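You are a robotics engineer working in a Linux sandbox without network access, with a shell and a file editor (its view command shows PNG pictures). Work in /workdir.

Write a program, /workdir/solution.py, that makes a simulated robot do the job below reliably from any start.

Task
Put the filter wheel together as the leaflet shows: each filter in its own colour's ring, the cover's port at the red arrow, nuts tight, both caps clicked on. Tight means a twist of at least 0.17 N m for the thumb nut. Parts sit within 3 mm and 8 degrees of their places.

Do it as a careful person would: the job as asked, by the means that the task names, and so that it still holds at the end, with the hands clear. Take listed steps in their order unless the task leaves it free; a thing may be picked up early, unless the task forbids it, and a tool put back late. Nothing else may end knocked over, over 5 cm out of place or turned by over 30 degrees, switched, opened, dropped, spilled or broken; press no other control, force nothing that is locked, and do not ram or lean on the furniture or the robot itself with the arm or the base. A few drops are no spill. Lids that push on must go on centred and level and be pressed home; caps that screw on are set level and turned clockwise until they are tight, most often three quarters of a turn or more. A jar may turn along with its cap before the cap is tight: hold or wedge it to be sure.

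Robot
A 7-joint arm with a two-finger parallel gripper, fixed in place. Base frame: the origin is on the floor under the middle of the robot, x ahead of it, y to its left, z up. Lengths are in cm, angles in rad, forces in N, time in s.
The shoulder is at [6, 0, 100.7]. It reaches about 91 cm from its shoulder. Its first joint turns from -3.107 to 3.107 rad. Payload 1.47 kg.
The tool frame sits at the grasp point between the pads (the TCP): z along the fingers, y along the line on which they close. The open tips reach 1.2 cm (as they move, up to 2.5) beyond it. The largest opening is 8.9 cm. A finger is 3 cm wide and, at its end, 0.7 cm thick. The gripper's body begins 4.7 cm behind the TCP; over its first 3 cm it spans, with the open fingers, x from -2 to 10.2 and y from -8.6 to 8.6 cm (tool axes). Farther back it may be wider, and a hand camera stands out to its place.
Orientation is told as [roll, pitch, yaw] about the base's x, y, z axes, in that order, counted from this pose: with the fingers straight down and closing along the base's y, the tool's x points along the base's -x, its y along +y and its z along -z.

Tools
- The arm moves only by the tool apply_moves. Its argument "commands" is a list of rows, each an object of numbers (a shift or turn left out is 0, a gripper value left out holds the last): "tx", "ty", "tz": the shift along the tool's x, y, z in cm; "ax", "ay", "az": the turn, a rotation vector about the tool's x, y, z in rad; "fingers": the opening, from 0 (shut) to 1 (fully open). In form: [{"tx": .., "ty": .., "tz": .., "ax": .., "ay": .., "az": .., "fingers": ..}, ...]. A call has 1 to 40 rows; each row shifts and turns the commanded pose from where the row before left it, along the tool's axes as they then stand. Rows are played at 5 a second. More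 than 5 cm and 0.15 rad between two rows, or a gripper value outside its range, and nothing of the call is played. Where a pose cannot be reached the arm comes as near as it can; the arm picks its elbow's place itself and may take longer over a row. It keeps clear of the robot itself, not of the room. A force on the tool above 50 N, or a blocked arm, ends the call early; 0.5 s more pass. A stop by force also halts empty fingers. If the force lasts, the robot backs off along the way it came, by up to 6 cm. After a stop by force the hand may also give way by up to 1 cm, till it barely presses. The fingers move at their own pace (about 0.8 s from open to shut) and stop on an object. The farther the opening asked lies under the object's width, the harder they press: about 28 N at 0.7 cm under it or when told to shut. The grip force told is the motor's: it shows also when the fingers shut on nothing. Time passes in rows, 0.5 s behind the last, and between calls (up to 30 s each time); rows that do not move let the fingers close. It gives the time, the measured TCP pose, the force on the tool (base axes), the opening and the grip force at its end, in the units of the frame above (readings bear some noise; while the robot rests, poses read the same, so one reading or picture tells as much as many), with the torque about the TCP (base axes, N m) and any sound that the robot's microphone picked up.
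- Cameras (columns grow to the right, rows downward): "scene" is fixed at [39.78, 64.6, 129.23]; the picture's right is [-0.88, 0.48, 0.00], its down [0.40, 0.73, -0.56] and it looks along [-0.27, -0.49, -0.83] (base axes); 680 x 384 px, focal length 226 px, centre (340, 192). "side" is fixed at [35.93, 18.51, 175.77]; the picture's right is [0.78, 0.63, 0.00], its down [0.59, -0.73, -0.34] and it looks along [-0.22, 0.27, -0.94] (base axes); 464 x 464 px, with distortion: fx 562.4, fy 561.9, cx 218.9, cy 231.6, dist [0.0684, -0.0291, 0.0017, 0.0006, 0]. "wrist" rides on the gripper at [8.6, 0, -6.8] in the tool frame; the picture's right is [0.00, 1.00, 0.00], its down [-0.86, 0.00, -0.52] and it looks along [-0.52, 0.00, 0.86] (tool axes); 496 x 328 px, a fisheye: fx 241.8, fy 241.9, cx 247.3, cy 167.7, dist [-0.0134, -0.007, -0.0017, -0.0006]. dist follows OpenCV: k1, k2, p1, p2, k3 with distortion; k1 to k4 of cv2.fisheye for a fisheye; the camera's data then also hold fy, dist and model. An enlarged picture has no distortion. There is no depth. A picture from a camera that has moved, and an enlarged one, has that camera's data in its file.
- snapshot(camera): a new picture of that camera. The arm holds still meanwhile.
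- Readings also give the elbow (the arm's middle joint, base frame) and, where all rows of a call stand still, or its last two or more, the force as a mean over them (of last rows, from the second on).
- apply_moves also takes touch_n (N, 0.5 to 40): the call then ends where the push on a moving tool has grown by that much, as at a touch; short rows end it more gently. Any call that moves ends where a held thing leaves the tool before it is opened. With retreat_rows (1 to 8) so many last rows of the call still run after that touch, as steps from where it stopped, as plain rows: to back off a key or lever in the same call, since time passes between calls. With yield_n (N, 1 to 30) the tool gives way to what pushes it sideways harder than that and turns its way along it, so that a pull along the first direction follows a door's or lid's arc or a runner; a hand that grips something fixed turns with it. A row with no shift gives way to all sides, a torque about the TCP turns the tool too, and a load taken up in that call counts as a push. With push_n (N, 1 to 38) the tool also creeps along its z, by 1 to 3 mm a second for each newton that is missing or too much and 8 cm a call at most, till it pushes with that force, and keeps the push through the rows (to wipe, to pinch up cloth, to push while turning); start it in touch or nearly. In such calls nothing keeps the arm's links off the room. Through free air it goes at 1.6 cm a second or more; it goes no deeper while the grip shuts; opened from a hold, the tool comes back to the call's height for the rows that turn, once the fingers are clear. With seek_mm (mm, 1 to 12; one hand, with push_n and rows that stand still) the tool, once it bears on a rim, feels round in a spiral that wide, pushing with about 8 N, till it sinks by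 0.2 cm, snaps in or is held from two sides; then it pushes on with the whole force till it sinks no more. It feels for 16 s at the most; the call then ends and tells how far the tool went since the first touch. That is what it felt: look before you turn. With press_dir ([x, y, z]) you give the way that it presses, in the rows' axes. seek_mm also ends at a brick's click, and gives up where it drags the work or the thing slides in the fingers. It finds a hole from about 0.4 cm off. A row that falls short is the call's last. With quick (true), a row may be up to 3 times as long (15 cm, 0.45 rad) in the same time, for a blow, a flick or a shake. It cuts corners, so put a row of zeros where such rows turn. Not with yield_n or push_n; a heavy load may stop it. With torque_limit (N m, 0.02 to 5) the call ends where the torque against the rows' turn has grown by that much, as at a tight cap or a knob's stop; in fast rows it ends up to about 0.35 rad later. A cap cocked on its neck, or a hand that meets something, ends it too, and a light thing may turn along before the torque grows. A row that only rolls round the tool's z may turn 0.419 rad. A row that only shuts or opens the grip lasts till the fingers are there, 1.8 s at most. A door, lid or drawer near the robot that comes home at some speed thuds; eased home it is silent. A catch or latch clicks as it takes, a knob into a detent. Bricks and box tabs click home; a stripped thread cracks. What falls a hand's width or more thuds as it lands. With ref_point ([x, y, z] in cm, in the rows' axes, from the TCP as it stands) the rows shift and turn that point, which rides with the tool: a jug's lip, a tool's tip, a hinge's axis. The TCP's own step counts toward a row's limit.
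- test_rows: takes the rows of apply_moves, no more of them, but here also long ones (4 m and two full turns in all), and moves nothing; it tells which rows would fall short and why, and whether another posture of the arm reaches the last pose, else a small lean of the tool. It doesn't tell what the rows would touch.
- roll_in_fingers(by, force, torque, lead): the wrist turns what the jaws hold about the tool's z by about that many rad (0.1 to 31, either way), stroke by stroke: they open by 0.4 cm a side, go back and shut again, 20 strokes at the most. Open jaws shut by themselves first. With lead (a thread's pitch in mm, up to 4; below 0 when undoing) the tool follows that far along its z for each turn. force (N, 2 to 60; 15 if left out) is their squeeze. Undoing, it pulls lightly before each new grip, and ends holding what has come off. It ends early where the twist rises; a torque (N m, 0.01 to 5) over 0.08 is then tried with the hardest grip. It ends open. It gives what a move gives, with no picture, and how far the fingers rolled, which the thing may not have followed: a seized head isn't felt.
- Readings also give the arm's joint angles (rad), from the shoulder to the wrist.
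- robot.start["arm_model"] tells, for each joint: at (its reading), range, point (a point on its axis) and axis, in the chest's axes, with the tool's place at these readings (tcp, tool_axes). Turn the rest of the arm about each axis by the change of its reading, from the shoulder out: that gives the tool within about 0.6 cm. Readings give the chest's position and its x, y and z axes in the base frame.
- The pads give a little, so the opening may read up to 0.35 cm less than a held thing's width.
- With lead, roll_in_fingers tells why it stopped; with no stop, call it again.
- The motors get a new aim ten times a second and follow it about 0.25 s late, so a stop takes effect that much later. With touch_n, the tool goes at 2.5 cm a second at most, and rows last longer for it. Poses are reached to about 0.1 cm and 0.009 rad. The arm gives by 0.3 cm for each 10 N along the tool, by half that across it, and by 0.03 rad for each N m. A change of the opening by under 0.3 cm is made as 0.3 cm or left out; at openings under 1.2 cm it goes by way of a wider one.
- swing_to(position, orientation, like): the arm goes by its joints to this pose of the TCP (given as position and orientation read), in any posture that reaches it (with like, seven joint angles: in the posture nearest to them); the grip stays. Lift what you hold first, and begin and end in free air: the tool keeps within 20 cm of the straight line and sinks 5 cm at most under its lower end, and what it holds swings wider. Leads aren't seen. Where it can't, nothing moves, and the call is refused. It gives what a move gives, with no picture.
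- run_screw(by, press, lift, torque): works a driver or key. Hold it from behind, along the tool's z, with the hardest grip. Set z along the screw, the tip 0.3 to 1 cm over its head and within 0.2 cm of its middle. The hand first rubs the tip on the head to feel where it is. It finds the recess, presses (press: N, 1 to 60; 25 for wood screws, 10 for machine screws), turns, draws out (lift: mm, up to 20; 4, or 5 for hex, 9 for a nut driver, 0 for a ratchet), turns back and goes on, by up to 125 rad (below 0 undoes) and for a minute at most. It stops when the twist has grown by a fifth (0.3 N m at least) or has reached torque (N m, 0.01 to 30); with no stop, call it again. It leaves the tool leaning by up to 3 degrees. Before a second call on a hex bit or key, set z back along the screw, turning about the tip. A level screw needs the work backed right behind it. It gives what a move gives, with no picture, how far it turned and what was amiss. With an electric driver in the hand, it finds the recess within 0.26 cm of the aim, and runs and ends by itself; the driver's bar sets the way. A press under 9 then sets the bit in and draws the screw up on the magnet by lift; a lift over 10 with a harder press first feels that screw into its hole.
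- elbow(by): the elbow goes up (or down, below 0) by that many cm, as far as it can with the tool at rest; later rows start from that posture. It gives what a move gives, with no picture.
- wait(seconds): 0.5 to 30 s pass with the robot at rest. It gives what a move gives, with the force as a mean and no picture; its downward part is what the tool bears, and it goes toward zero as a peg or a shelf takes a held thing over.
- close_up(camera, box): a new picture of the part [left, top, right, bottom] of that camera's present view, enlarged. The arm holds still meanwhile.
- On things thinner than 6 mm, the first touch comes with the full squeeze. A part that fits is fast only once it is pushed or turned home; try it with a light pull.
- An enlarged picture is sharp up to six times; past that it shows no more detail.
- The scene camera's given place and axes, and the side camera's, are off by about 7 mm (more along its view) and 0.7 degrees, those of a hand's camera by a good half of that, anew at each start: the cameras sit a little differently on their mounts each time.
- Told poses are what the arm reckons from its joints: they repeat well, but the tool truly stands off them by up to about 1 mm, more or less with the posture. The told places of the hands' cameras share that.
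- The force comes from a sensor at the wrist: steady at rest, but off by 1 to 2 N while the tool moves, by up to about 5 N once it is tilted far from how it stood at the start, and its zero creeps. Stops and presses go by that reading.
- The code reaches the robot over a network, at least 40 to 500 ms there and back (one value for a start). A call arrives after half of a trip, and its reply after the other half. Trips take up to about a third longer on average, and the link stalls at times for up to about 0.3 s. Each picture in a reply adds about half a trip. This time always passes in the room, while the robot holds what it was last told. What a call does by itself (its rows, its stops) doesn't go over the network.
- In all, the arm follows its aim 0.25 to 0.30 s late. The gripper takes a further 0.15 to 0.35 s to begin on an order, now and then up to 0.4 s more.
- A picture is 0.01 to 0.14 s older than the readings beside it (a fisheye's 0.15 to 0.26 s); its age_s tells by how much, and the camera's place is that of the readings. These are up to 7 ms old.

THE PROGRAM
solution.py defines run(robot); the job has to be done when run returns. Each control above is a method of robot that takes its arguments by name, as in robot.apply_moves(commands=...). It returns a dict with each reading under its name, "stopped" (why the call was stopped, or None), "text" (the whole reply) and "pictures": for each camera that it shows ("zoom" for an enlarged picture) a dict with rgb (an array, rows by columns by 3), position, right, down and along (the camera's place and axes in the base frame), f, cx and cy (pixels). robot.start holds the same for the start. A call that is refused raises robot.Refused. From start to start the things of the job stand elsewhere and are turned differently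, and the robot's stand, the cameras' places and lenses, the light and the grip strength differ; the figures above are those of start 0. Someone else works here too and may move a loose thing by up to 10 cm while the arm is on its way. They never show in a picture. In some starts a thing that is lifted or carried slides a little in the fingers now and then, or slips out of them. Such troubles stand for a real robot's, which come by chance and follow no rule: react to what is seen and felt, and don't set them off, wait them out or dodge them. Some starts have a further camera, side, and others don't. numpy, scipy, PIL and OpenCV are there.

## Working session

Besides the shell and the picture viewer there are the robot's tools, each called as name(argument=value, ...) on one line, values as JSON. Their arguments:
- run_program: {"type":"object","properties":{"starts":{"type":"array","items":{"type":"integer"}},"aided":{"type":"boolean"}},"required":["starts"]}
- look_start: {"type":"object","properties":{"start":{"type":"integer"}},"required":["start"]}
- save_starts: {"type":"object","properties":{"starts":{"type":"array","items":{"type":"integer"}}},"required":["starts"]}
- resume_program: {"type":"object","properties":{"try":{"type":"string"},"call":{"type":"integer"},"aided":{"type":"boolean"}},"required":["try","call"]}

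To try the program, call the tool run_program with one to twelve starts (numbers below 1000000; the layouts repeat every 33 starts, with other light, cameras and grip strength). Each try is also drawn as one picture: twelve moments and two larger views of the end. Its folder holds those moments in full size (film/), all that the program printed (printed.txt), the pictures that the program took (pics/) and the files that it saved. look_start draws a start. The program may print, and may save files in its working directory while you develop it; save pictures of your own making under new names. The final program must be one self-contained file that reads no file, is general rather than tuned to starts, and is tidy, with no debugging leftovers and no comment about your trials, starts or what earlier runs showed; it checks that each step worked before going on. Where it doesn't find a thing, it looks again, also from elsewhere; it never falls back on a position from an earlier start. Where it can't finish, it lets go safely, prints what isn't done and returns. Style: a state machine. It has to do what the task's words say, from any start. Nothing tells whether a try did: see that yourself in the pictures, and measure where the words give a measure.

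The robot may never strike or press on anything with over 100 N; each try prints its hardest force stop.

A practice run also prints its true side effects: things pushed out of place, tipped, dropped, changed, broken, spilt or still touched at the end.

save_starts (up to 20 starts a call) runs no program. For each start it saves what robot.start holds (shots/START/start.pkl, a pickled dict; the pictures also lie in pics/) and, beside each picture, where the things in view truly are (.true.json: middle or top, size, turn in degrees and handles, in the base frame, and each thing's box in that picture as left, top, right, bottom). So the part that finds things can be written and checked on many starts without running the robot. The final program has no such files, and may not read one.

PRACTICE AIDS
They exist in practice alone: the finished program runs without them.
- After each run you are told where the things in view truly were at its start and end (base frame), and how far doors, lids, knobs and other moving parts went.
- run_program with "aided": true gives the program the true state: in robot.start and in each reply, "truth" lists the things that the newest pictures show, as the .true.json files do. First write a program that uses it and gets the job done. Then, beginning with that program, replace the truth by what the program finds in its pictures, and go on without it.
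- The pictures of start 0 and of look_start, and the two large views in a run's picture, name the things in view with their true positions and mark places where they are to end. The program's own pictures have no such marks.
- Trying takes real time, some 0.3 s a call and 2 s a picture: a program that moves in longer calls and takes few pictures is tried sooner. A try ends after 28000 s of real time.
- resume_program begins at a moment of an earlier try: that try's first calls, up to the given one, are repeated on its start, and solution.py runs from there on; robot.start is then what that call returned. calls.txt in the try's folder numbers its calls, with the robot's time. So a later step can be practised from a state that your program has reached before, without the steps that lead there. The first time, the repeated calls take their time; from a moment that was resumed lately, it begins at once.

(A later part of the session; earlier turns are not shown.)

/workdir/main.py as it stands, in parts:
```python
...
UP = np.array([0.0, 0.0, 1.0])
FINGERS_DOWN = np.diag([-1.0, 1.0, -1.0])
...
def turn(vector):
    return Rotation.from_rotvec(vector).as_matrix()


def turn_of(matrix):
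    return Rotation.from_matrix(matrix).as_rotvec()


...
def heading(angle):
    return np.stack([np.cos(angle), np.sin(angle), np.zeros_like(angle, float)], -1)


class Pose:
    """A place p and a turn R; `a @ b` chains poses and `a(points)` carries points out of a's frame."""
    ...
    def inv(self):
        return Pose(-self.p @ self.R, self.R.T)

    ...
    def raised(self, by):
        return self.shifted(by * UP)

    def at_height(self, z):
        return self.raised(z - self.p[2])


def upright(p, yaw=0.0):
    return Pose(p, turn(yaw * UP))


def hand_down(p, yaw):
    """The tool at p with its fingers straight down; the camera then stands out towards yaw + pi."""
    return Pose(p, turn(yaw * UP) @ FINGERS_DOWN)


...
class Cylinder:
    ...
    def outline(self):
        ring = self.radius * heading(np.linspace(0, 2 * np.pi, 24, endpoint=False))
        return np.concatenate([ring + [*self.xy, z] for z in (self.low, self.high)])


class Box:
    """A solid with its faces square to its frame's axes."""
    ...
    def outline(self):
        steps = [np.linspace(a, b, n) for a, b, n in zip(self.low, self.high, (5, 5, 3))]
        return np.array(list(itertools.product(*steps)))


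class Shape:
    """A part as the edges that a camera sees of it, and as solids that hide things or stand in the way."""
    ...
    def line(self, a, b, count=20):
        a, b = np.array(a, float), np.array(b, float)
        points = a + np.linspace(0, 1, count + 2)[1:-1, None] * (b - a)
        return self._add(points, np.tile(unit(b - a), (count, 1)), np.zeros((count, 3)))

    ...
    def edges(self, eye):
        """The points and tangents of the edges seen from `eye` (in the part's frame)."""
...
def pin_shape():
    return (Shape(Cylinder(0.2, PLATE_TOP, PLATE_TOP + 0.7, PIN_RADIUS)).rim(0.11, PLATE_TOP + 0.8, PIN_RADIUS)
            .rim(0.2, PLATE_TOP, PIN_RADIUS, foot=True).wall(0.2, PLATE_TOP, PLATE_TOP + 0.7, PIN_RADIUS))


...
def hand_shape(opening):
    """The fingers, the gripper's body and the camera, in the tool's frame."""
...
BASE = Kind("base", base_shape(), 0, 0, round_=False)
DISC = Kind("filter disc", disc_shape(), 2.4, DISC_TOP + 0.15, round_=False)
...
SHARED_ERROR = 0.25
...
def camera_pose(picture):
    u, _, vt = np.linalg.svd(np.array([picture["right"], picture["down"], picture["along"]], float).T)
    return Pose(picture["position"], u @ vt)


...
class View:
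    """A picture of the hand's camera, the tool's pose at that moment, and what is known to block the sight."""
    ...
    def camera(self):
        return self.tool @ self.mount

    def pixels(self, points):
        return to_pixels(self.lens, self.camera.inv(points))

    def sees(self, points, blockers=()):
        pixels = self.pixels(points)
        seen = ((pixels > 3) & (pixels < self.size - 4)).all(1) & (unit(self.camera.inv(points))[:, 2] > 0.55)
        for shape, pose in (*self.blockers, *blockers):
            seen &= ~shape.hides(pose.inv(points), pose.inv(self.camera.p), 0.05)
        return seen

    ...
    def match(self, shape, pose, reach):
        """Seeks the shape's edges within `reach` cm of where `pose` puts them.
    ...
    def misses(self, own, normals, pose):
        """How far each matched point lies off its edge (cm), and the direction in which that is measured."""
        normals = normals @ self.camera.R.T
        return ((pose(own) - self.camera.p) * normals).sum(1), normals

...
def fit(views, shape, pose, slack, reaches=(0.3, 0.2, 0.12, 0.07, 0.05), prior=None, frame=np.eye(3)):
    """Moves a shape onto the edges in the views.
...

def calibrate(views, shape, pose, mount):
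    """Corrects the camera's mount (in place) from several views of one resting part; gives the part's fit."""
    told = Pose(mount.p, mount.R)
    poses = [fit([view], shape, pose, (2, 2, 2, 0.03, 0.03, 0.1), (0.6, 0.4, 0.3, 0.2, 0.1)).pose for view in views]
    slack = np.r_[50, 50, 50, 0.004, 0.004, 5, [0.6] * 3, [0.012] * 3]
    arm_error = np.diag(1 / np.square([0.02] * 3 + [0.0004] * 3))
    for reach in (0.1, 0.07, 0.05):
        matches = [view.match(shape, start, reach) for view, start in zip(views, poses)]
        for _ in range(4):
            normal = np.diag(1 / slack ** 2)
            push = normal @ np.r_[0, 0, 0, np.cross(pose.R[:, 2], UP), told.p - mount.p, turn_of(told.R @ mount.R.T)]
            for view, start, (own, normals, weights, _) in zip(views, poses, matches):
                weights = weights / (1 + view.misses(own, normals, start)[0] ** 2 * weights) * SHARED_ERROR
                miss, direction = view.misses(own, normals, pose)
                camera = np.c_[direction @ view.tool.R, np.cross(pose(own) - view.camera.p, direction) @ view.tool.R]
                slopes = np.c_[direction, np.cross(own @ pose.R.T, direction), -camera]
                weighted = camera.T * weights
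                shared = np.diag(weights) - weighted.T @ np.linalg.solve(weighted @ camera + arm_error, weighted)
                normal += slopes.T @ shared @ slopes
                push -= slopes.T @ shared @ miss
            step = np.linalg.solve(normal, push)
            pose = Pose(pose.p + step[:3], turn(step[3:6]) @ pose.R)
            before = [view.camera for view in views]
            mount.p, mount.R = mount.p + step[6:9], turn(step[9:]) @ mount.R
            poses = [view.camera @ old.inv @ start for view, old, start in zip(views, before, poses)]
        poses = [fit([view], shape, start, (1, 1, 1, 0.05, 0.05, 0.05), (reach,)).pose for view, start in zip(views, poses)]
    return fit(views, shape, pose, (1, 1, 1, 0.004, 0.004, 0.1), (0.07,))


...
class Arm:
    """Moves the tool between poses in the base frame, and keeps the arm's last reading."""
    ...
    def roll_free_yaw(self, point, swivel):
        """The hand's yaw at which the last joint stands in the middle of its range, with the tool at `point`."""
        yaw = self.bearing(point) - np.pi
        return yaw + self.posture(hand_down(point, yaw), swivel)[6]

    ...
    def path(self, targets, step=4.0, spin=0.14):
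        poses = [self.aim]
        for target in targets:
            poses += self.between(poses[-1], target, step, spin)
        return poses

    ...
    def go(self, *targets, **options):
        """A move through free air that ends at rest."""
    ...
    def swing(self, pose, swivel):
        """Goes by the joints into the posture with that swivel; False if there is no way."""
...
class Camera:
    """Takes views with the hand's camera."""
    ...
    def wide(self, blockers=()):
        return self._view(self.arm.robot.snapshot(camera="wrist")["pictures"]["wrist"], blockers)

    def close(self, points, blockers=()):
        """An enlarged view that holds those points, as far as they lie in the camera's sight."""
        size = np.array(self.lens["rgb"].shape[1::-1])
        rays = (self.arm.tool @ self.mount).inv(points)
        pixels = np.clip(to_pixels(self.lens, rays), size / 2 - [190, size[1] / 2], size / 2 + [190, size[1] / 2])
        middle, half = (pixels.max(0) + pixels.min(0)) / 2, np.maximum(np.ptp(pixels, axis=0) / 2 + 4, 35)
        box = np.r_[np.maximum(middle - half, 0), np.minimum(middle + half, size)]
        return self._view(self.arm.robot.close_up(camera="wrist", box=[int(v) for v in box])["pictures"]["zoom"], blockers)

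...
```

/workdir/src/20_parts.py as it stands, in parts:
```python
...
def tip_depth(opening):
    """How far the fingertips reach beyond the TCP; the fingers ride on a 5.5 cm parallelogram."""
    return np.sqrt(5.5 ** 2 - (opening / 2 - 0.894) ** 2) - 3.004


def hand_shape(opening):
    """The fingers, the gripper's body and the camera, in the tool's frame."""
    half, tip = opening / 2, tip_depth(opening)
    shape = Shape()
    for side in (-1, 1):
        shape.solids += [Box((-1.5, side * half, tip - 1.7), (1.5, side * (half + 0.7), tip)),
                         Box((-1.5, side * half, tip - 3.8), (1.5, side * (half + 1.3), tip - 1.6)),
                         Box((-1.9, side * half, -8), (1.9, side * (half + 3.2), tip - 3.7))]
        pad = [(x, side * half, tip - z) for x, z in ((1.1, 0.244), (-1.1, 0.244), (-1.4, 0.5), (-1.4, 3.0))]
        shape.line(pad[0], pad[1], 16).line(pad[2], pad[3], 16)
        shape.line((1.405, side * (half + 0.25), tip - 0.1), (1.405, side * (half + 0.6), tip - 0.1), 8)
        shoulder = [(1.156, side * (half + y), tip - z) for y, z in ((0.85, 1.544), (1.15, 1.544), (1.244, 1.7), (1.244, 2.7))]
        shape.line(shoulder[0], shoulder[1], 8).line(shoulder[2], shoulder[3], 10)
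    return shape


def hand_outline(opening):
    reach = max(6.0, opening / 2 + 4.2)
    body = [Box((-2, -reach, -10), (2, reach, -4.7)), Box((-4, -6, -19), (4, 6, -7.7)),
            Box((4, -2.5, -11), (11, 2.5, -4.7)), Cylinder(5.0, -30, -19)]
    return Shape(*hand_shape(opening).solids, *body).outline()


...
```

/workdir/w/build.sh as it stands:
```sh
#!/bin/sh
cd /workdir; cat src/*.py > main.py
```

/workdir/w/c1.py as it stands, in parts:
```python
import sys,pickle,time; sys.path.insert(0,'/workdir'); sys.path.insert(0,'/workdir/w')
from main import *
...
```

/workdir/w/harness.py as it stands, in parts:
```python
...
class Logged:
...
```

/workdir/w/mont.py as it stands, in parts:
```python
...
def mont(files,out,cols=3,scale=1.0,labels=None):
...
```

View /workdir/start0/pics/000_side.png

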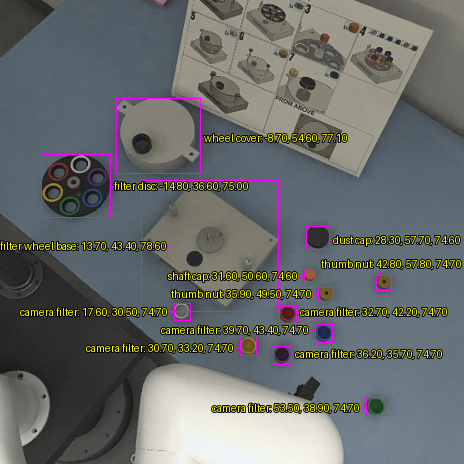

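```bash
cd /workdir; python3 - <<'E'
import pickle,json
s=pickle.load(open('shots/0/start.pkl','rb'))
print(s.keys())
import glob
print(glob.glob('shots/0/*')+glob.glob('shots/0/pics/*'))
for t in json.load(open('shots/0/pics/000_side.true.json')) if glob.glob('shots/0/pics/000_side.true.json') else []: print(t)
E
cat w/mont.py w/c4.py; cat runs/009_start28/printed.txt | head -40
```

```text
dict_keys(['stopped', 'text', 'time_s', 'position', 'orientation', 'wrist_force', 'torque', 'grip_width', 'grasp_force', 'joint angles', 'elbow', 'chest position', 'chest axes', 'pictures', 'arm_model'])
['shots/0/start.pkl', 'shots/0/pics', 'shots/0/pics/000_wrist.true.json', 'shots/0/pics/000_scene.png', 'shots/0/pics/000_side.true.json', 'shots/0/pics/000_wrist.json', 'shots/0/pics/000_scene.json', 'shots/0/pics/000_scene.true.json', 'shots/0/pics/000_wrist.png', 'shots/0/pics/000_side.json', 'shots/0/pics/000_side.png']
time_s
things
import sys,numpy as np
from PIL import Image,ImageDraw
def mont(files,out,cols=3,scale=1.0,labels=None):
    ims=[Image.open(f).convert('RGB') if isinstance(f,str) else Image.fromarray(f) for f in files]
    ims=[i.resize((int(i.width*scale),int(i.height*scale)),Image.LANCZOS) for i in ims]
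    w=max(i.width for i in ims);h=max(i.height for i in ims)
    rows=(len(ims)+cols-1)//cols
    M=Image.new('RGB',(w*cols,h*rows))
    for k,i in enumerate(ims):
        M.paste(i,((k%cols)*w,(k//cols)*h))
        if labels: ImageDraw.Draw(M).text(((k%cols)*w+3,(k//cols)*h+3),str(labels[k]),fill=(255,255,0))
    M.save(out)
if __name__=='__main__':
    out=sys.argv[1];cols=int(sys.argv[2]);sc=float(sys.argv[3])
    mont(sys.argv[4:],out,cols,sc,[f[-40:] for f in sys.argv[4:]])
from c1 import *
from mont import mont
def views(L,mount): return [View(l['pic'],Pose(l['position'],camera_pose(l['pic']).R@told.R.T),mount) for l in L]
LA=pickle.load(open('runs/005_start0/log.pkl','rb'))
def draw(v,shape,pose):
    im=np.clip(v.lens['rgb']*1.3,0,255).astype(np.uint8).copy()
    P,_=shape.edges(pose.inv(v.camera.p)); P=pose(P); P=P[v.sees(P)]
    for u in v.pixels(P): cv2.circle(im,(int(u[0]*16),int(u[1]*16)),18,(255,0,255),-1,cv2.LINE_AA,4)
    return im
def tune(V,pose,r,z,x=0,y=0,foot=False,solids=(),reach=(.12,.08,.05),xy=False,poses=None):
    for rc in reach:
        S=Shape(*solids).rim(r,z,x,y,foot,count=60); A=[];b=[]
        for k,v in enumerate(V):
            ps=poses[k] if poses else pose
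            own,n,w,_=v.match(S,ps,rc); e,d=v.misses(own,n,ps); d=d@ps.R
            A.append(np.c_[(d*unit((own-[x,y,z]))).sum(1),d[:,2],d[:,0]*xy,d[:,1]*xy]);b.append(e)
        A=np.concatenate(A);b=np.concatenate(b);s=np.zeros(4)
        for _ in range(8):
            w=1/(1+((b+A@s)/(.25*rc))**2); s=-np.linalg.solve((A.T*w)@A+1e-3*np.eye(4),A.T@(w*b))
        r+=s[0];z+=s[1];x+=s[2];y+=s[3]
    return np.array([r,z,x,y,10*np.median(abs(b+A@s)),len(b)])
mount=Pose(told.p,told.R)
if __name__=='__main__':
    V=views(L[:6],mount); f=calibrate(V,D,upright([-14.8,36.6,74.8],-.506),mount); print(mount.p,turn_of(mount.R@told.R.T)*1000,f.pose.p,f.pose.yaw)
    mount=Pose(told.p,told.R); V=views([l for l in LA if l['tag']=='disc'],mount); f=calibrate(V,D,upright([-14.8,36.6,74.8],-.506),mount); print(mount.p,turn_of(mount.R@told.R.T)*1000,f.pose.p,f.pose.yaw)
    mount.p[2]=-5.98
    pickle.dump((mount.p,mount.R),open('w/m1.pkl','wb'))
    ims=[]
    for tag,c,r,h,ri in [('filter',[32.7,42.2],1.4,1.4,1.15),('shaftcap',[31.6,50.6],1.0,1.2,0),('nut',[35.9,49.5],1.17,1.4,.3),('dust',[28.3,57.7],2.1,1.2,0)]:
        V=views([l for l in L if l['tag']==tag],mount)
        S=Shape(Cylinder(r,0,h)).rim(r,h).rim(r,0,foot=True).wall(r,0,h)
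        if ri: S.rim(ri,h)
        f=fit(V,S,upright([*c,74]),(1,1,1,0,0,0)); print(tag,f.pose.p,f.support)
        print('  top',tune(V,f.pose,r,h),'foot',tune(V,f.pose,r,0,foot=True)); 
        if ri: print('  in',tune(V,f.pose,ri,h))
        ims+=[draw(v,S,f.pose) for v in V[:2]]
    V=views([l for l in LA if l['tag'] in('cover','port','ear+','ear-')],mount)
    S=Shape(Cylinder(7.25,-4.3,0),Cylinder(1.8,0,1.8,0,-4.5)).rim(7.25,0).rim(1.8,1.8,0,-4.5).rim(1.3,1.8,0,-4.5).rim(.4,0,8.5).rim(.4,0,-8.5)
    f=fit(V,S,upright([-8.7,54.6,78.3],.017),(1,1,1,0,0,.1),(.5,.4,.3,.2,.1)); print('cover',f.pose.p,f.pose.yaw,f.support)
    for a in [(7.25,0),(1.8,1.8,0,-4.5),(1.3,1.8,0,-4.5),(1.8,0,0,-4.5,True),(.4,0,8.5),(.4,0,-8.5),(7.25,-4.3,0,0,True)]: print(a,tune(V,f.pose,*a,reach=(.25,.15,.1,.05),xy=True))
    ims+=[draw(v,S,f.pose) for v in V[:4]]
    mont(ims,'w/a.png',4,.8)
swivel -0.00011236097111468436 1.7373813931648372 [ -0.233  37.145 100.152] [ -0.21  37.12 100.13]
survey 1.7453292519943295 -0.047134241341726765 [ 1.578  0.239 -0.169  1.494  0.553  1.604 -1.943]
survey 1.2217304763960306 -0.12891666654226266 [ 1.269  0.262 -0.433  1.478  0.611  1.642 -1.977]
survey 0.6981317007977318 -0.21935777044039373 [ 0.939  0.297 -0.679  1.47   0.677  1.681 -2.018]
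survey 0.17453292519943295 -0.33519681627787834 [ 0.595  0.354 -0.927  1.464  0.759  1.726 -2.068]
swing 0.3 True 0.3172879462261246 [-0.433  0.262  1.88   1.838 -0.253  1.393  0.204]
 at disc 0.2288772095379473 [ 0.061  0.246  2.065  2.466 -0.297  0.813 -0.258] [1, 1, 1, 1, 1, 1, 1, 1, 1] [1, 1, 1]
swing 0.6 True 0.5775335657588941 [-0.265  0.466  1.841  1.827 -0.45   1.459  0.356]
 at disc 0.5296809189581634 [ 0.354  0.515  1.81   2.438 -0.637  0.939 -0.244] [1, 1, 1, 1, 1, 1, 1, 1, 1] [1, 1, 1]
swing 0.9 True 0.8468449470639268 [-0.143  0.675  1.871  1.806 -0.641  1.569  0.508]
 at disc 0.8795247861204014 [ 0.485  0.841  1.761  2.396 -0.922  1.168 -0.154] [1, 1, 1, 1, 1, 1, 1, 1, 1] [1, 1, 1]
swing 1.2 True 1.121147749801763 [-0.035  0.883  1.937  1.784 -0.815  1.707  0.634]
 at disc 1.1739461344346223 [ 0.559  1.117  1.784  2.374 -1.108  1.386 -0.093] [1, 1, 1, 1, 1, 1, 1, 1, 1] [1, 1, 1]
```

```bash
cd /workdir; cat > w/load.py <<'E'
import sys,pickle; sys.path[:0]=['/workdir','/workdir/w']
from main import *
from mont import mont
np.set_printoptions(precision=3,suppress=True,linewidth=170)
def tool_of(r): return Pose(r["position"],Rotation.from_euler("xyz", r["orientation"]).as_matrix() @ FINGERS_DOWN)
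def load(run):
    L=pickle.load(open(f'/workdir/runs/{run}/log.pkl','rb'))
    start=L[0][2]; told=tool_of(start).inv@camera_pose(start['pictures']['wrist']); mount=Pose(told.p,told.R)
    V=[]; last=start; n=0
    for name,kw,r in L[1:]:
        if isinstance(r,str): continue
        n+=1
        if 'position' in r: last=r
        if name in('snapshot','close_up'):
            p=r['pictures']['wrist' if name=='snapshot' else 'zoom']
            tool=Pose(last['position'],camera_pose(p).R@told.R.T)
            v=View(p,tool,mount,[(hand_shape(last['grip_width']),tool)]); v.opening=last['grip_width']; v.kind=name; v.n=n; v.truth=r.get('truth')
            V.append(v)
    return start,told,mount,V,L
def draw(v,items,im=None,gain=1.0):
    im=np.clip(v.lens['rgb']*gain,0,255).astype(np.uint8).copy() if im is None else im
    for shape,pose in items:
        P,_=shape.edges(pose.inv(v.camera.p)); P=pose(P)
        if len(P):
            P=P[v.sees(P)]
            for u in v.pixels(P): cv2.circle(im,(int(u[0]*16),int(u[1]*16)),14,(255,0,255),-1,cv2.LINE_AA,4)
    return im
E
python3 - <<'E'
import sys; sys.path.insert(0,'/workdir/w')
from load import *
ims=[]
for s in (28,26,22):
    st,told,mount,V,L=load(f'009_start{s}')
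    ims+=[v.lens['rgb'] for v in V if v.kind=='snapshot']
mont(ims,'/workdir/w/a.png',4,.9)
print(st['truth'][:3])
E
```

```text
[{'name': 'filter wheel base', 'centre': [26.5, 45.5, 78.6], 'size': [20.0, 16.0, 9.3], 'yaw': -84.0, 'tilt': 0, 'foot_top_z': [74.0, 83.3]}, {'name': 'filter disc', 'centre': [2.2, 41.4, 75.0], 'size': [13.2, 13.2, 2.0], 'yaw': 70.0, 'tilt': 0, 'foot_top_z': [74.0, 76.0]}, {'name': 'camera filter', 'centre': [45.1, 54.7, 74.7], 'size': [2.8, 2.8, 1.4], 'yaw': 141.0, 'tilt': 0, 'foot_top_z': [74.0, 75.4]}]
```

View /workdir/w/a.png

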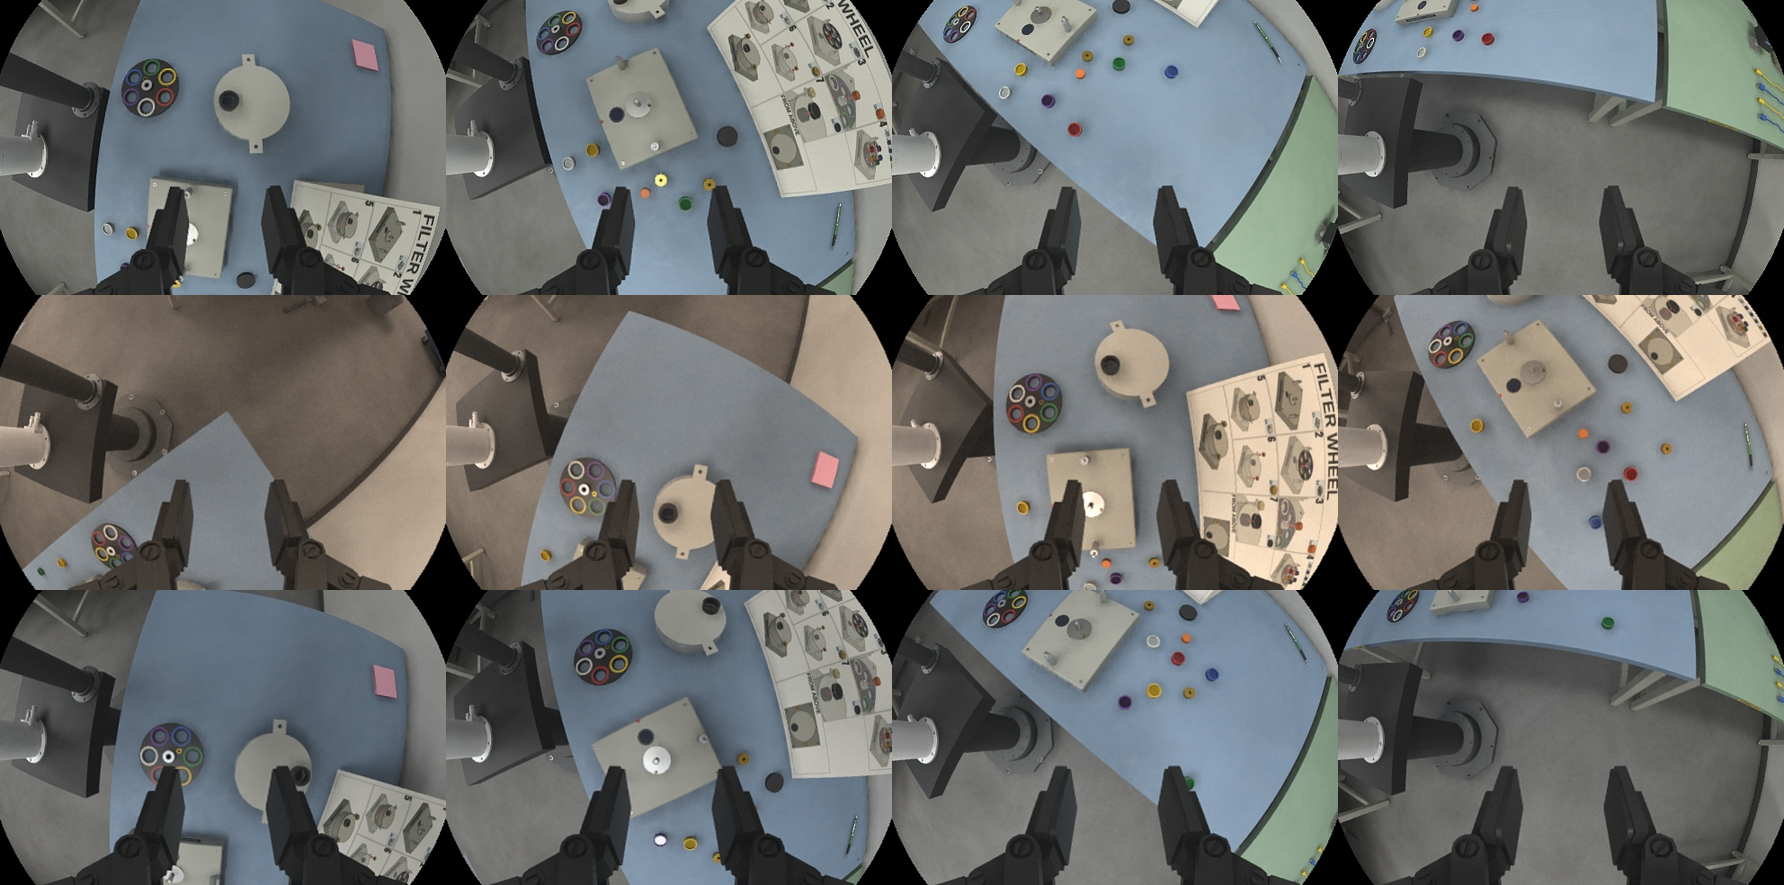

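```bash
cd /workdir; cat > w/f1.py <<'E'
import sys; sys.path.insert(0,'/workdir/w')
from load import *
import time
ims=[]
for s in (28,21,26,22,9,24):
    st,told,mount,V,L=load(f'009_start{s}')
    v=[v for v in V if v.kind=='close_up'][0]; v.blockers=[]
    H=hand_shape(v.opening); t=time.time()
    res=[]
    for dy,dz in itertools.product((-.6,0,.6),repeat=2):
        f=fit([v],H,v.tool@Pose((0,dy,dz)),(.6,.6,.6,.008,.008,.008),(.5,.35,.2,.1,.05),prior=v.tool)
        res.append(f)
    res.sort(key=lambda f:-f.support); f=res[0]
    d=v.tool.inv@f.pose
    print(s,v.opening,d.p,turn_of(d.R)*1000,f.support,f.count,[round(r.support,2) for r in res],time.time()-t)
    ims.append(draw(v,[(H,f.pose)],gain=1.8))
mont(ims,'/workdir/w/a.png',3,1.0)
E
python3 w/f1.py
```

```text
28 4.35 [-0.302  0.27  -0.374] [ 6.105  0.192 -5.326] 1.0 64 [np.float64(1.0), np.float64(1.0), np.float64(1.0), np.float64(1.0), np.float64(1.0), np.float64(1.0), np.float64(0.55), np.float64(0.45), np.float64(0.34)] 0.3794693946838379
21 4.35 [-0.243  0.557  0.055] [ 2.377 -1.034  2.953] 1.0 64 [np.float64(1.0), np.float64(1.0), np.float64(1.0), np.float64(0.62), np.float64(0.48), np.float64(0.47), np.float64(0.38), np.float64(0.33), np.float64(0.33)] 0.3945014476776123
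26 4.35 [-0.253  0.296 -0.145] [-3.224 -0.115  1.975] 1.0 64 [np.float64(1.0), np.float64(1.0), np.float64(1.0), np.float64(1.0), np.float64(1.0), np.float64(1.0), np.float64(0.36), np.float64(0.34), np.float64(0.34)] 0.38536715507507324
22 4.39 [ 1.06   0.085 -1.078] [-2.867  0.133 -1.66 ] 1.0 64 [np.float64(1.0), np.float64(1.0), np.float64(0.75), np.float64(0.62), np.float64(0.58), np.float64(0.58), np.float64(0.56), np.float64(0.53), np.float64(0.16)] 0.3083324432373047
9 4.39 [-0.007  0.357  0.474] [-1.995 -0.368  1.634] 1.0 64 [np.float64(1.0), np.float64(1.0), np.float64(1.0), np.float64(0.83), np.float64(0.72), np.float64(0.72), np.float64(0.56), np.float64(0.52), np.float64(0.47)] 0.32443857192993164
24 4.39 [0.122 0.051 0.458] [ 3.164  0.703 -0.868] 1.0 64 [np.float64(1.0), np.float64(1.0), np.float64(1.0), np.float64(0.73), np.float64(0.56), np.float64(0.5), np.float64(0.38), np.float64(0.3), np.float64(0.3)] 0.5830490589141846
```

View /workdir/w/a.png

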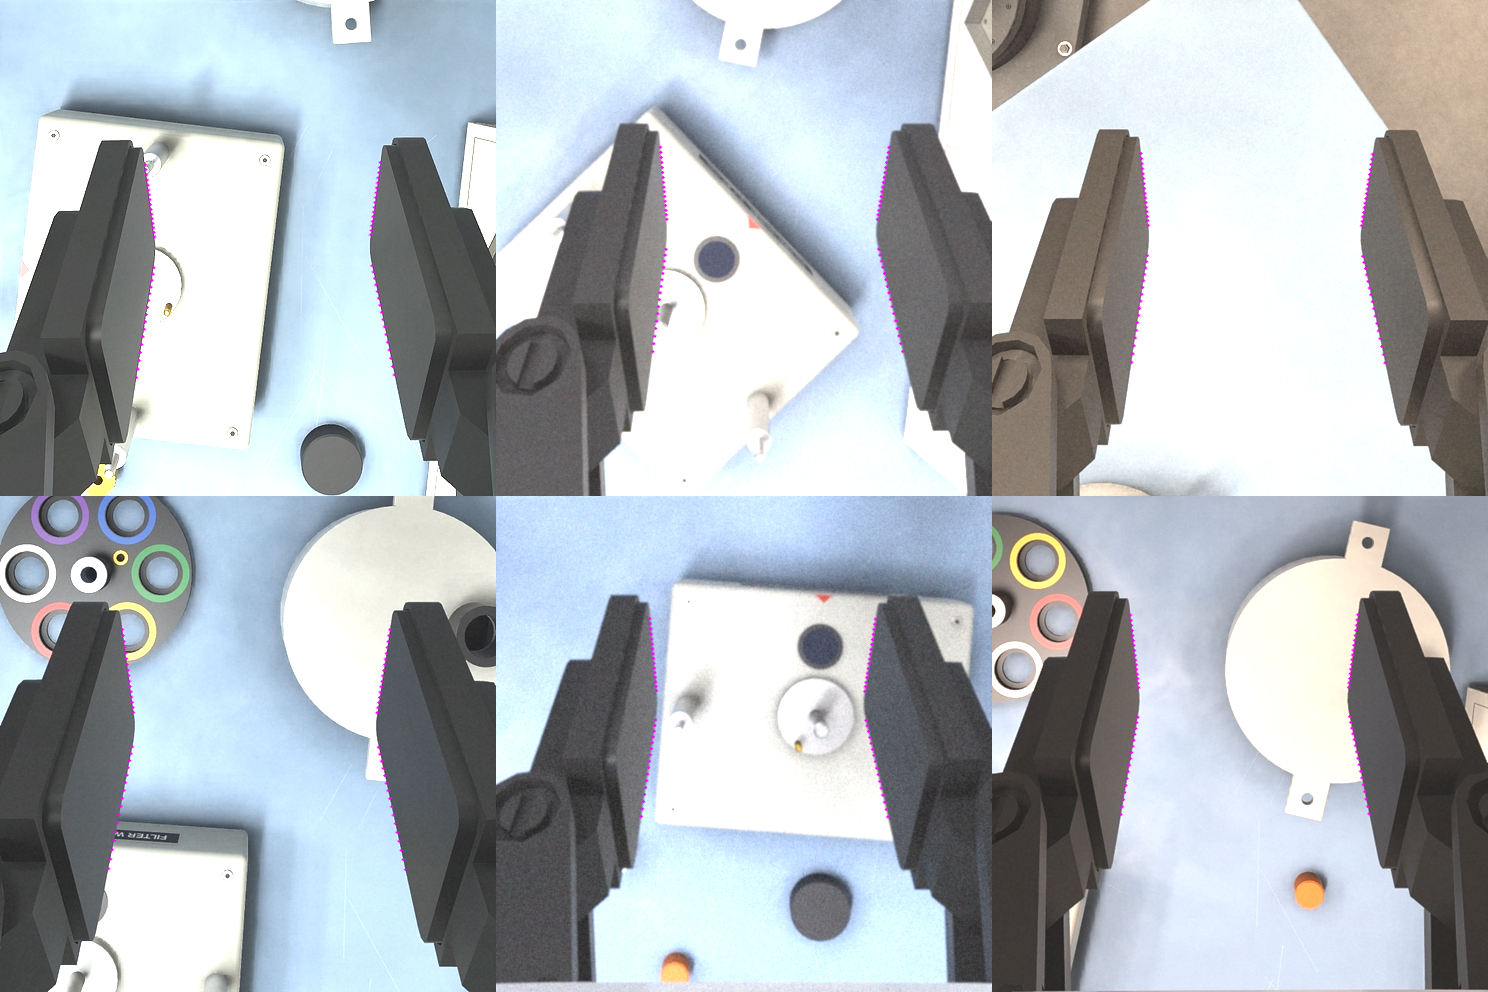

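```bash
cd /workdir; python3 - <<'E'
import re
p='src/20_parts.py'; s=open(p).read()
a=s.index('def hand_shape'); b=s.index('def hand_outline')
s=s[:a]+'''def finger_edges(opening):
    """The fingers' outlines as the hand's camera sees them, in the tool's frame."""
    half, tip, shape = opening / 2, tip_depth(opening), Shape()
    for side in (-1, 1):
        pad = [(x, side * half, tip - z) for x, z in ((1.1, 0.244), (-1.1, 0.244), (-1.4, 0.5), (-1.4, 3.0))]
        shape.line(pad[0], pad[1], 16).line(pad[2], pad[3], 16)
        shape.line((1.405, side * (half + 0.25), tip - 0.1), (1.405, side * (half + 0.6), tip - 0.1), 8)
        shoulder = [(1.156, side * (half + y), tip - z) for y, z in ((0.85, 1.544), (1.15, 1.544), (1.244, 1.7), (1.244, 2.7))]
        shape.line(shoulder[0], shoulder[1], 8).line(shoulder[2], shoulder[3], 10)
    return shape


def hand_shape(opening):
    """The fingers as solids, in the tool's frame."""
    half, tip, solids = opening / 2, tip_depth(opening), []
    for side in (-1, 1):
        solids += [Box((-1.5, side * half, tip - 1.7), (1.5, side * (half + 0.7), tip)),
                   Box((-1.5, side * half, tip - 3.8), (1.5, side * (half + 1.3), tip - 1.6)),
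                   Box((-1.9, side * half, -8), (1.9, side * (half + 3.2), tip - 3.7))]
    return Shape(*solids)


'''+s[b:]
open(p,'w').write(s)
E
sh w/build.sh
cat > w/f1.py <<'E'
import sys; sys.path.insert(0,'/workdir/w')
from load import *
import time
ims=[]
for s in (28,21,26,22,9,24):
    st,told,mount,V,L=load(f'009_start{s}')
    v=[v for v in V if v.kind=='close_up'][0]; v.blockers=[]
    H=finger_edges(v.opening); t=time.time()
    res=[]
    for d in itertools.product((-.5,0,.5),(-.5,0,.5),(-.9,0,.9)):
        f=fit([v],H,v.tool@Pose(told.R@d),(.8,.8,.8,.008,.008,.008),(.4,.25,.12,.05),prior=v.tool)
        res.append(f)
    res.sort(key=lambda f:-f.support); f=res[0]
    d=v.tool.inv@f.pose
    print(s,v.opening,d.p,told.R.T@d.p,turn_of(d.R)*1000,f.count,np.array([r.support for r in res[:12]]),round(time.time()-t,1))
    ims.append(draw(v,[(H,f.pose)],gain=1.8))
mont(ims,'/workdir/w/a.png',3,1.0)
E
python3 w/f1.py
```

```text
28 4.35 [-0.276  0.262 -0.38 ] [ 0.263  0.432 -0.182] [ 3.316  6.653 -7.364] 115 [1.    1.    1.    1.    1.    0.629 0.629 0.612 0.583 0.535 0.496 0.491] 1.5
21 4.35 [-0.243  0.542  0.045] [0.542 0.184 0.164] [-2.452 14.344 -1.999] 109 [0.991 0.991 0.991 0.991 0.991 0.991 0.623 0.594 0.547 0.509 0.509 0.5  ] 1.3
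26 4.35 [-0.237  0.282 -0.148] [ 0.282  0.279 -0.004] [-8.422  7.95  -2.488] 116 [1.    1.    1.    1.    1.    1.    1.    0.583 0.515 0.482 0.473 0.462] 1.1
22 4.39 [ 1.053  0.09  -1.077] [ 0.091 -0.343 -1.466] [-1.165 15.568  0.113] 101 [0.98  0.98  0.98  0.98  0.491 0.477 0.459 0.459 0.44  0.422 0.422 0.413] 1.1
9 4.39 [-0.043  0.347  0.482] [ 0.347 -0.213  0.434] [-6.863 17.564 -1.79 ] 116 [0.966 0.966 0.966 0.966 0.681 0.654 0.613 0.583 0.578 0.565 0.561 0.56 ] 1.9
24 4.39 [0.107 0.045 0.453] [ 0.045 -0.325  0.333] [ 1.31  17.817 -3.297] 116 [0.957 0.948 0.948 0.948 0.948 0.948 0.948 0.94  0.552 0.515 0.509 0.476] 1.2
```

View /workdir/w/a.png

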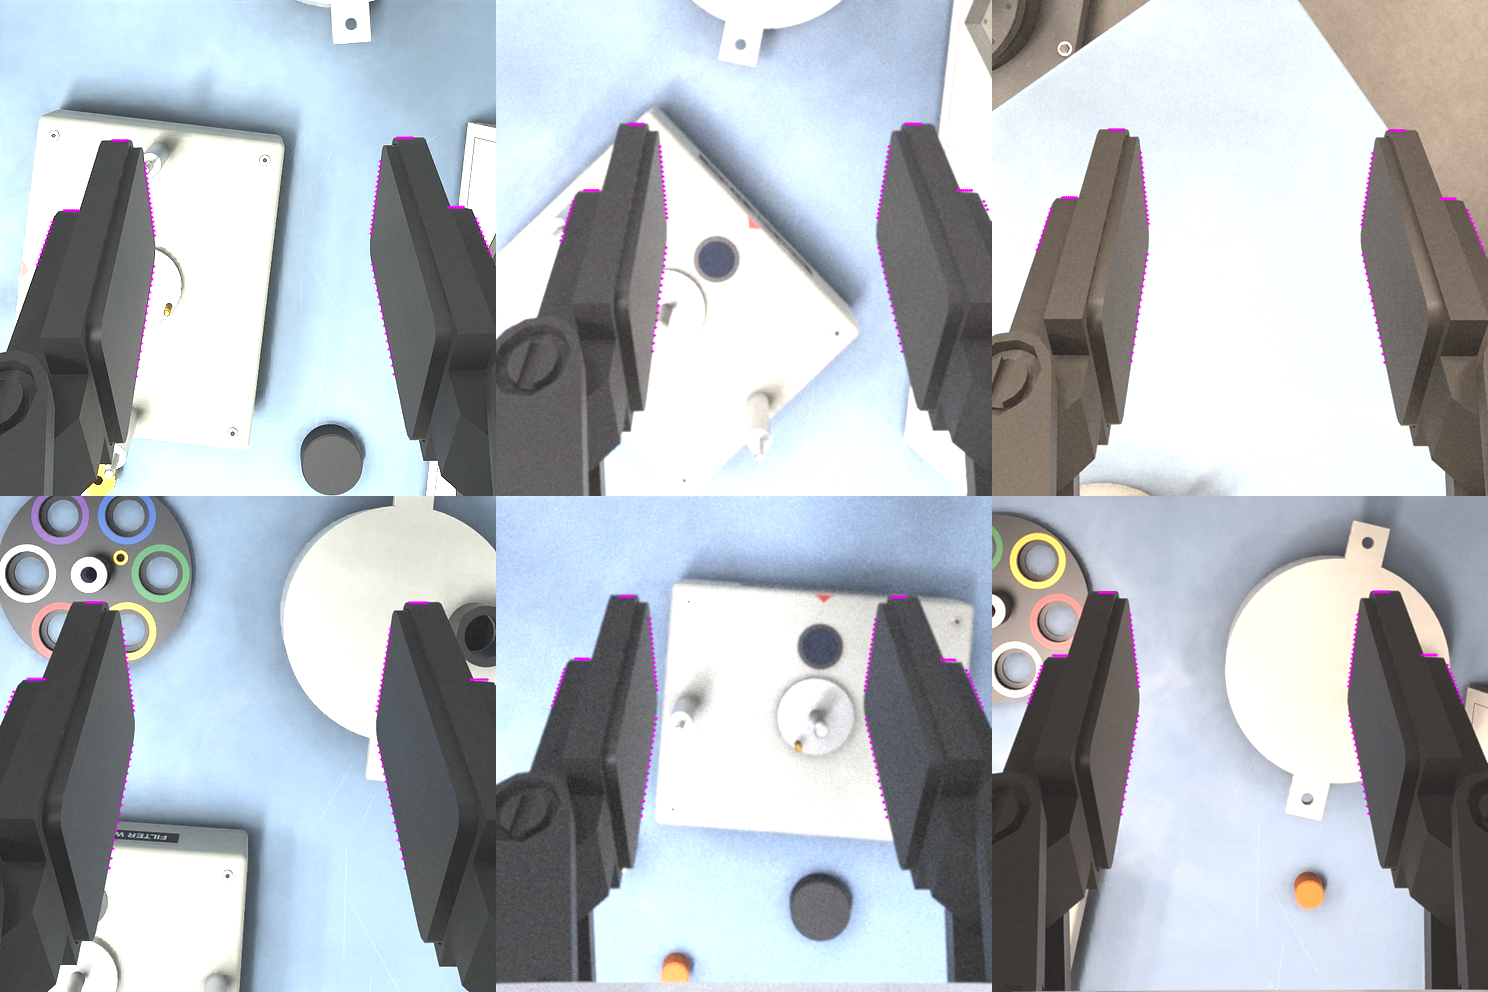

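```bash
cd /workdir; python3 - <<'E'
p='src/30_vision.py'; s=open(p).read()
a=s.index('def calibrate')
s=s[:a]+'''def calibrate_on_fingers(view, opening):
    """Shifts the camera's mount (in place) so that the fingers stand where the view shows them."""
    view.blockers, mount = [], view.mount
    starts = [view.tool @ Pose(mount.R @ shift) for shift in itertools.product((-0.5, 0, 0.5), (-0.5, 0, 0.5), (-1, 0, 1))]
    best = max((fit([view], finger_edges(opening), start, (0.8, 0.8, 0.8, 0, 0, 0), (0.4, 0.25, 0.12, 0.05), view.tool)
                for start in starts), key=lambda result: result.support)
    if best.support > 0.7:
        mount.p = mount.p - view.tool.inv(best.pose.p)
    return best.support > 0.7


def calibrate_on_part(views, shape, pose):
    """Corrects the camera's mount (in place) from views of one resting part; gives the part's fit.

    The wrist turns between the views, which shows its axis. The fingertips' height is kept as it was found before.
    """
    mount = views[0].mount
    first, tips = Pose(mount.p, mount.R), 1.5 * UP
    fits = [fit([view], shape, pose, (1, 1, 1, 0.02, 0.02, 0.1), (0.5, 0.35, 0.2, 0.1)) for view in views]
    views, poses = ([item for item, result in zip(items, fits) if result.support > 0.6]
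                    for items in (views, [result.pose for result in fits]))
    slack = np.r_[50, 50, 50, 0.004, 0.004, 5, 0.05, 0.05, 0.002, [0.01] * 3]
    arm_error = np.diag(1 / np.square([0.01] * 3 + [0.0004] * 3))
    for reach in (0.1, 0.07, 0.05):
        matches = [view.match(shape, start, reach) for view, start in zip(views, poses)]
        for _ in range(4):
            change = mount @ first.inv
            normal = np.diag(1 / slack ** 2)
            push = normal @ np.r_[0, 0, 0, np.cross(pose.R[:, 2], UP), tips - change(tips), -turn_of(change.R)]
            for view, start, (own, normals, weights, _) in zip(views, poses, matches):
                weights = weights / (1 + view.misses(own, normals, start)[0] ** 2 * weights) * SHARED_ERROR
                miss, direction = view.misses(own, normals, pose)
                camera = np.c_[direction @ view.tool.R, np.cross(pose(own) - view.tool(tips), direction) @ view.tool.R]
                slopes = np.c_[direction, np.cross(own @ pose.R.T, direction), -camera]
                weighted = camera.T * weights
                shared = np.diag(weights) - weighted.T @ np.linalg.solve(weighted @ camera + arm_error, weighted)
                normal += slopes.T @ shared @ slopes
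                push -= slopes.T @ shared @ miss
            step = np.linalg.solve(normal, push)
            pose = Pose(pose.p + step[:3], turn(step[3:6]) @ pose.R)
            before = [view.camera for view in views]
            mount.p, mount.R = tips + step[6:9] + turn(step[9:]) @ (mount.p - tips), turn(step[9:]) @ mount.R
            poses = [view.camera @ old.inv @ start for view, old, start in zip(views, before, poses)]
        poses = [fit([view], shape, start, (1, 1, 1, 0.05, 0.05, 0.05), (reach,)).pose for view, start in zip(views, poses)]
    return fit(views, shape, pose, (1, 1, 1, 0.004, 0.004, 0.1), (0.07,))


'''
open(p,'w').write(s)
E
sh w/build.sh
cat > w/exp.py <<'E'
"""experiment helpers"""
import sys,pickle,os; sys.path[:0]=['/workdir','/workdir/w']
from main import *
from harness import *
from load import draw
from PIL import Image
def save(name,v,items=(),gain=1.2): Image.fromarray(draw(v,items,gain=gain)).save(name+'.png')
class X:
    def __init__(s,robot,state=None):
        if state:
            st=pickle.load(open(f'/workdir/runs/{state}/state.pkl','rb')); 
            robot.start={**st['start'],**{k:v for k,v in robot.start.items() if k!='pictures'}}
        s.R=Logged(robot); s.arm=Arm(s.R); s.cam=Camera(s.arm); s.S={'start':robot.start}
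        if state:
            s.S=st; s.cam.told=st['told']; s.cam.mount=st['mount']; s.arm.aim=st['aim']
        s.T={}
        for t in s.S['start'].get('truth',[]): s.T.setdefault(t['name'],[]).append(t)
    def end(s):
        s.S.update(told=s.cam.told,mount=s.cam.mount,aim=s.arm.aim); pickle.dump(s.S,open('state.pkl','wb')); s.R.save()
    def tp(s,name,k=0,yaw=0):
        t=s.T[name][k]; return upright([*t['centre'][:2],t['foot_top_z'][0]],np.radians(t['yaw']+yaw))
E
cat > solution.py <<'E'
import sys; sys.path[:0]=['/workdir','/workdir/w']
from exp import *
def run(robot):
    x=X(robot); arm,cam=x.arm,x.cam
    try:
        arm.go(arm.tool.at_height(106),opening=4.4)
        stage=hand_down(np.r_[arm.shoulder[:2],106]+46*heading(1.3),1.3-np.pi)
        arm.go(stage); arm.swing(stage,.5); arm.go(stage)
        v=cam.close(arm.tool(finger_edges(4.4).points)); print('fingers',calibrate_on_fingers(v,arm.opening),cam.mount.p,cam.told.p)
        d=x.tp('filter disc',0,60); y0=arm.roll_free_yaw(d.p,arm.swivel); V=[]
        for a in (-2.0,0,2.0):
            arm.go(hand_down(d.p+[0,0,10],y0+a),opening=8.9); V.append(cam.close(d(DISC.shape.outline())))
        for k,v in enumerate(V):
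            f=fit([v],DISC.shape,d,(1,1,1,0.02,0.02,.1),(.5,.35,.2,.1,.05)); print(f.pose.p,f.pose.yaw,f.support)
        f=calibrate_on_part(V,DISC.shape,d); print('cal',f.pose.p,f.pose.yaw,f.support,cam.mount.p,turn_of(cam.mount.R@cam.told.R.T)*1000,'tips',(cam.mount@cam.told.inv)(1.5*UP))
        for k,v in enumerate(V):
            g=fit([v],DISC.shape,f.pose,(1,1,1,0.02,0.02,.1),(.1,.05)); print(g.pose.p,g.pose.yaw,g.support); save(f'd{k}',v,[(DISC.shape,g.pose)])
        x.S['disc']=f.pose
        b=x.tp('filter wheel base'); y0=arm.roll_free_yaw(b.p,arm.swivel); V=[]
        arm.go(arm.tool.raised(8))
        for a in (2.0,0,-2.0):
            arm.go(hand_down(b.p+[0,0,17],y0+a)); V.append(cam.close(b(BASE.shape.outline()))); V.append(cam.close(b([[-3,-3,4],[3,3,4],[-3,3,4],[3,-3,4],[0,0,7.5]])))
        for k,v in enumerate(V):
            g=fit([v],BASE.shape,b,(1,1,1,0,0,.1)); print(g.pose.p,g.pose.yaw,g.support); save(f'b{k}',v,[(BASE.shape+Shape(),g.pose),(pin_shape(),g.pose@upright((0,0,0),np.pi/3))])
        x.S['base']=fit(V,BASE.shape,b,(1,1,1,0,0,.1)).pose
    finally: x.end()
E
```

```text
(no output)
```

run_program(starts=[0], aided=true)

```text
start 0: the program ran to its end; ended at 42 s after 21 calls; force stops 0; side effects: none; picture: runs/010_start0/film.png
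truly, at the start (base frame, cm): filter wheel base middle [13.7, 43.4, 78.6], turned 1.0 degrees; filter disc middle [-14.8, 36.6, 75.0], turned -89.0 degrees; camera filter middle [32.7, 42.2, 74.7], turned -4.0 degrees; camera filter middle [30.7, 33.2, 74.7], turned 74.0 degrees; camera filter middle [53.5, 38.9, 74.7], turned 174.0 degrees; camera filter middle [39.7, 43.4, 74.7], turned 20.0 degrees; camera filter middle [36.2, 35.7, 74.7], turned -112.0 degrees; camera filter middle [17.6, 30.5, 74.7], turned 109.0 degrees; wheel cover middle [-8.7, 54.6, 77.1], turned 1.0 degrees; shaft cap middle [31.6, 50.6, 74.6], turned -60.0 degrees; thumb nut middle [35.9, 49.5, 74.7], turned -7.0 degrees; thumb nut middle [42.8, 57.8, 74.7], turned 2.0 degrees; dust cap middle [28.3, 57.7, 74.6], turned -79.0 degrees
truly, at the end (base frame, cm): filter wheel base middle [13.7, 43.4, 78.6], turned 1.0 degrees; filter disc middle [-14.8, 36.6, 75.0], turned -89.0 degrees; camera filter middle [32.7, 42.2, 74.7], turned -4.0 degrees; camera filter middle [30.7, 33.2, 74.7], turned 74.0 degrees; camera filter middle [53.5, 38.9, 74.7], turned 174.0 degrees; camera filter middle [39.7, 43.4, 74.7], turned 20.0 degrees; camera filter middle [36.2, 35.7, 74.7], turned -112.0 degrees; camera filter middle [17.6, 30.5, 74.7], turned 109.0 degrees; wheel cover middle [-8.7, 54.6, 77.1], turned 1.0 degrees; shaft cap middle [31.6, 50.6, 74.6], turned -60.0 degrees; thumb nut middle [35.9, 49.5, 74.7], turned -7.0 degrees; thumb nut middle [42.8, 57.8, 74.7], turned 2.0 degrees; dust cap middle [28.3, 57.7, 74.6], turned -79.0 degrees; leaflet middle [4.8, 77.8, 87.3], turned 12.0 degrees
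fingers True [ 8.542  0.325 -6.019] [ 8.66   0.096 -6.81 ]
[-14.72   36.674  74.021] -0.5206056874555335 0.9948892674616695
[-14.828  36.66   74.01 ] -0.5205869504926881 0.9878260869565217
[-14.773  36.568  74.012] -0.5206404032363702 0.9982964224872232
cal [-14.772  36.632  74.014] -0.5206631937176335 0.9931389365351629 [ 8.559  0.322 -5.976] [-0.06  -5.103  0.048] tips [-0.143  0.226  2.29 ]
[-14.77   36.633  74.021] -0.5206288166018168 0.9948892674616695
[-14.77   36.632  74.01 ] -0.5206235980998014 0.9878260869565217
[-14.771  36.632  74.012] -0.520713899519462 0.9982964224872232
[13.73  43.414 73.975] 0.014525257577195083 0.8993288590604027
[13.709 43.453 73.984] 0.02455687922346028 0.8491620111731844
[13.686 43.4   74.06 ] 0.013808524719237577 0.9170403587443946
[13.731 43.354 73.984] 0.01404304054992643 0.865979381443299
[13.67  43.398 74.004] 0.014595718400068153 0.8788598574821853
[13.758 43.408 74.164] 0.005604754869863768 0.8909090909090909
```

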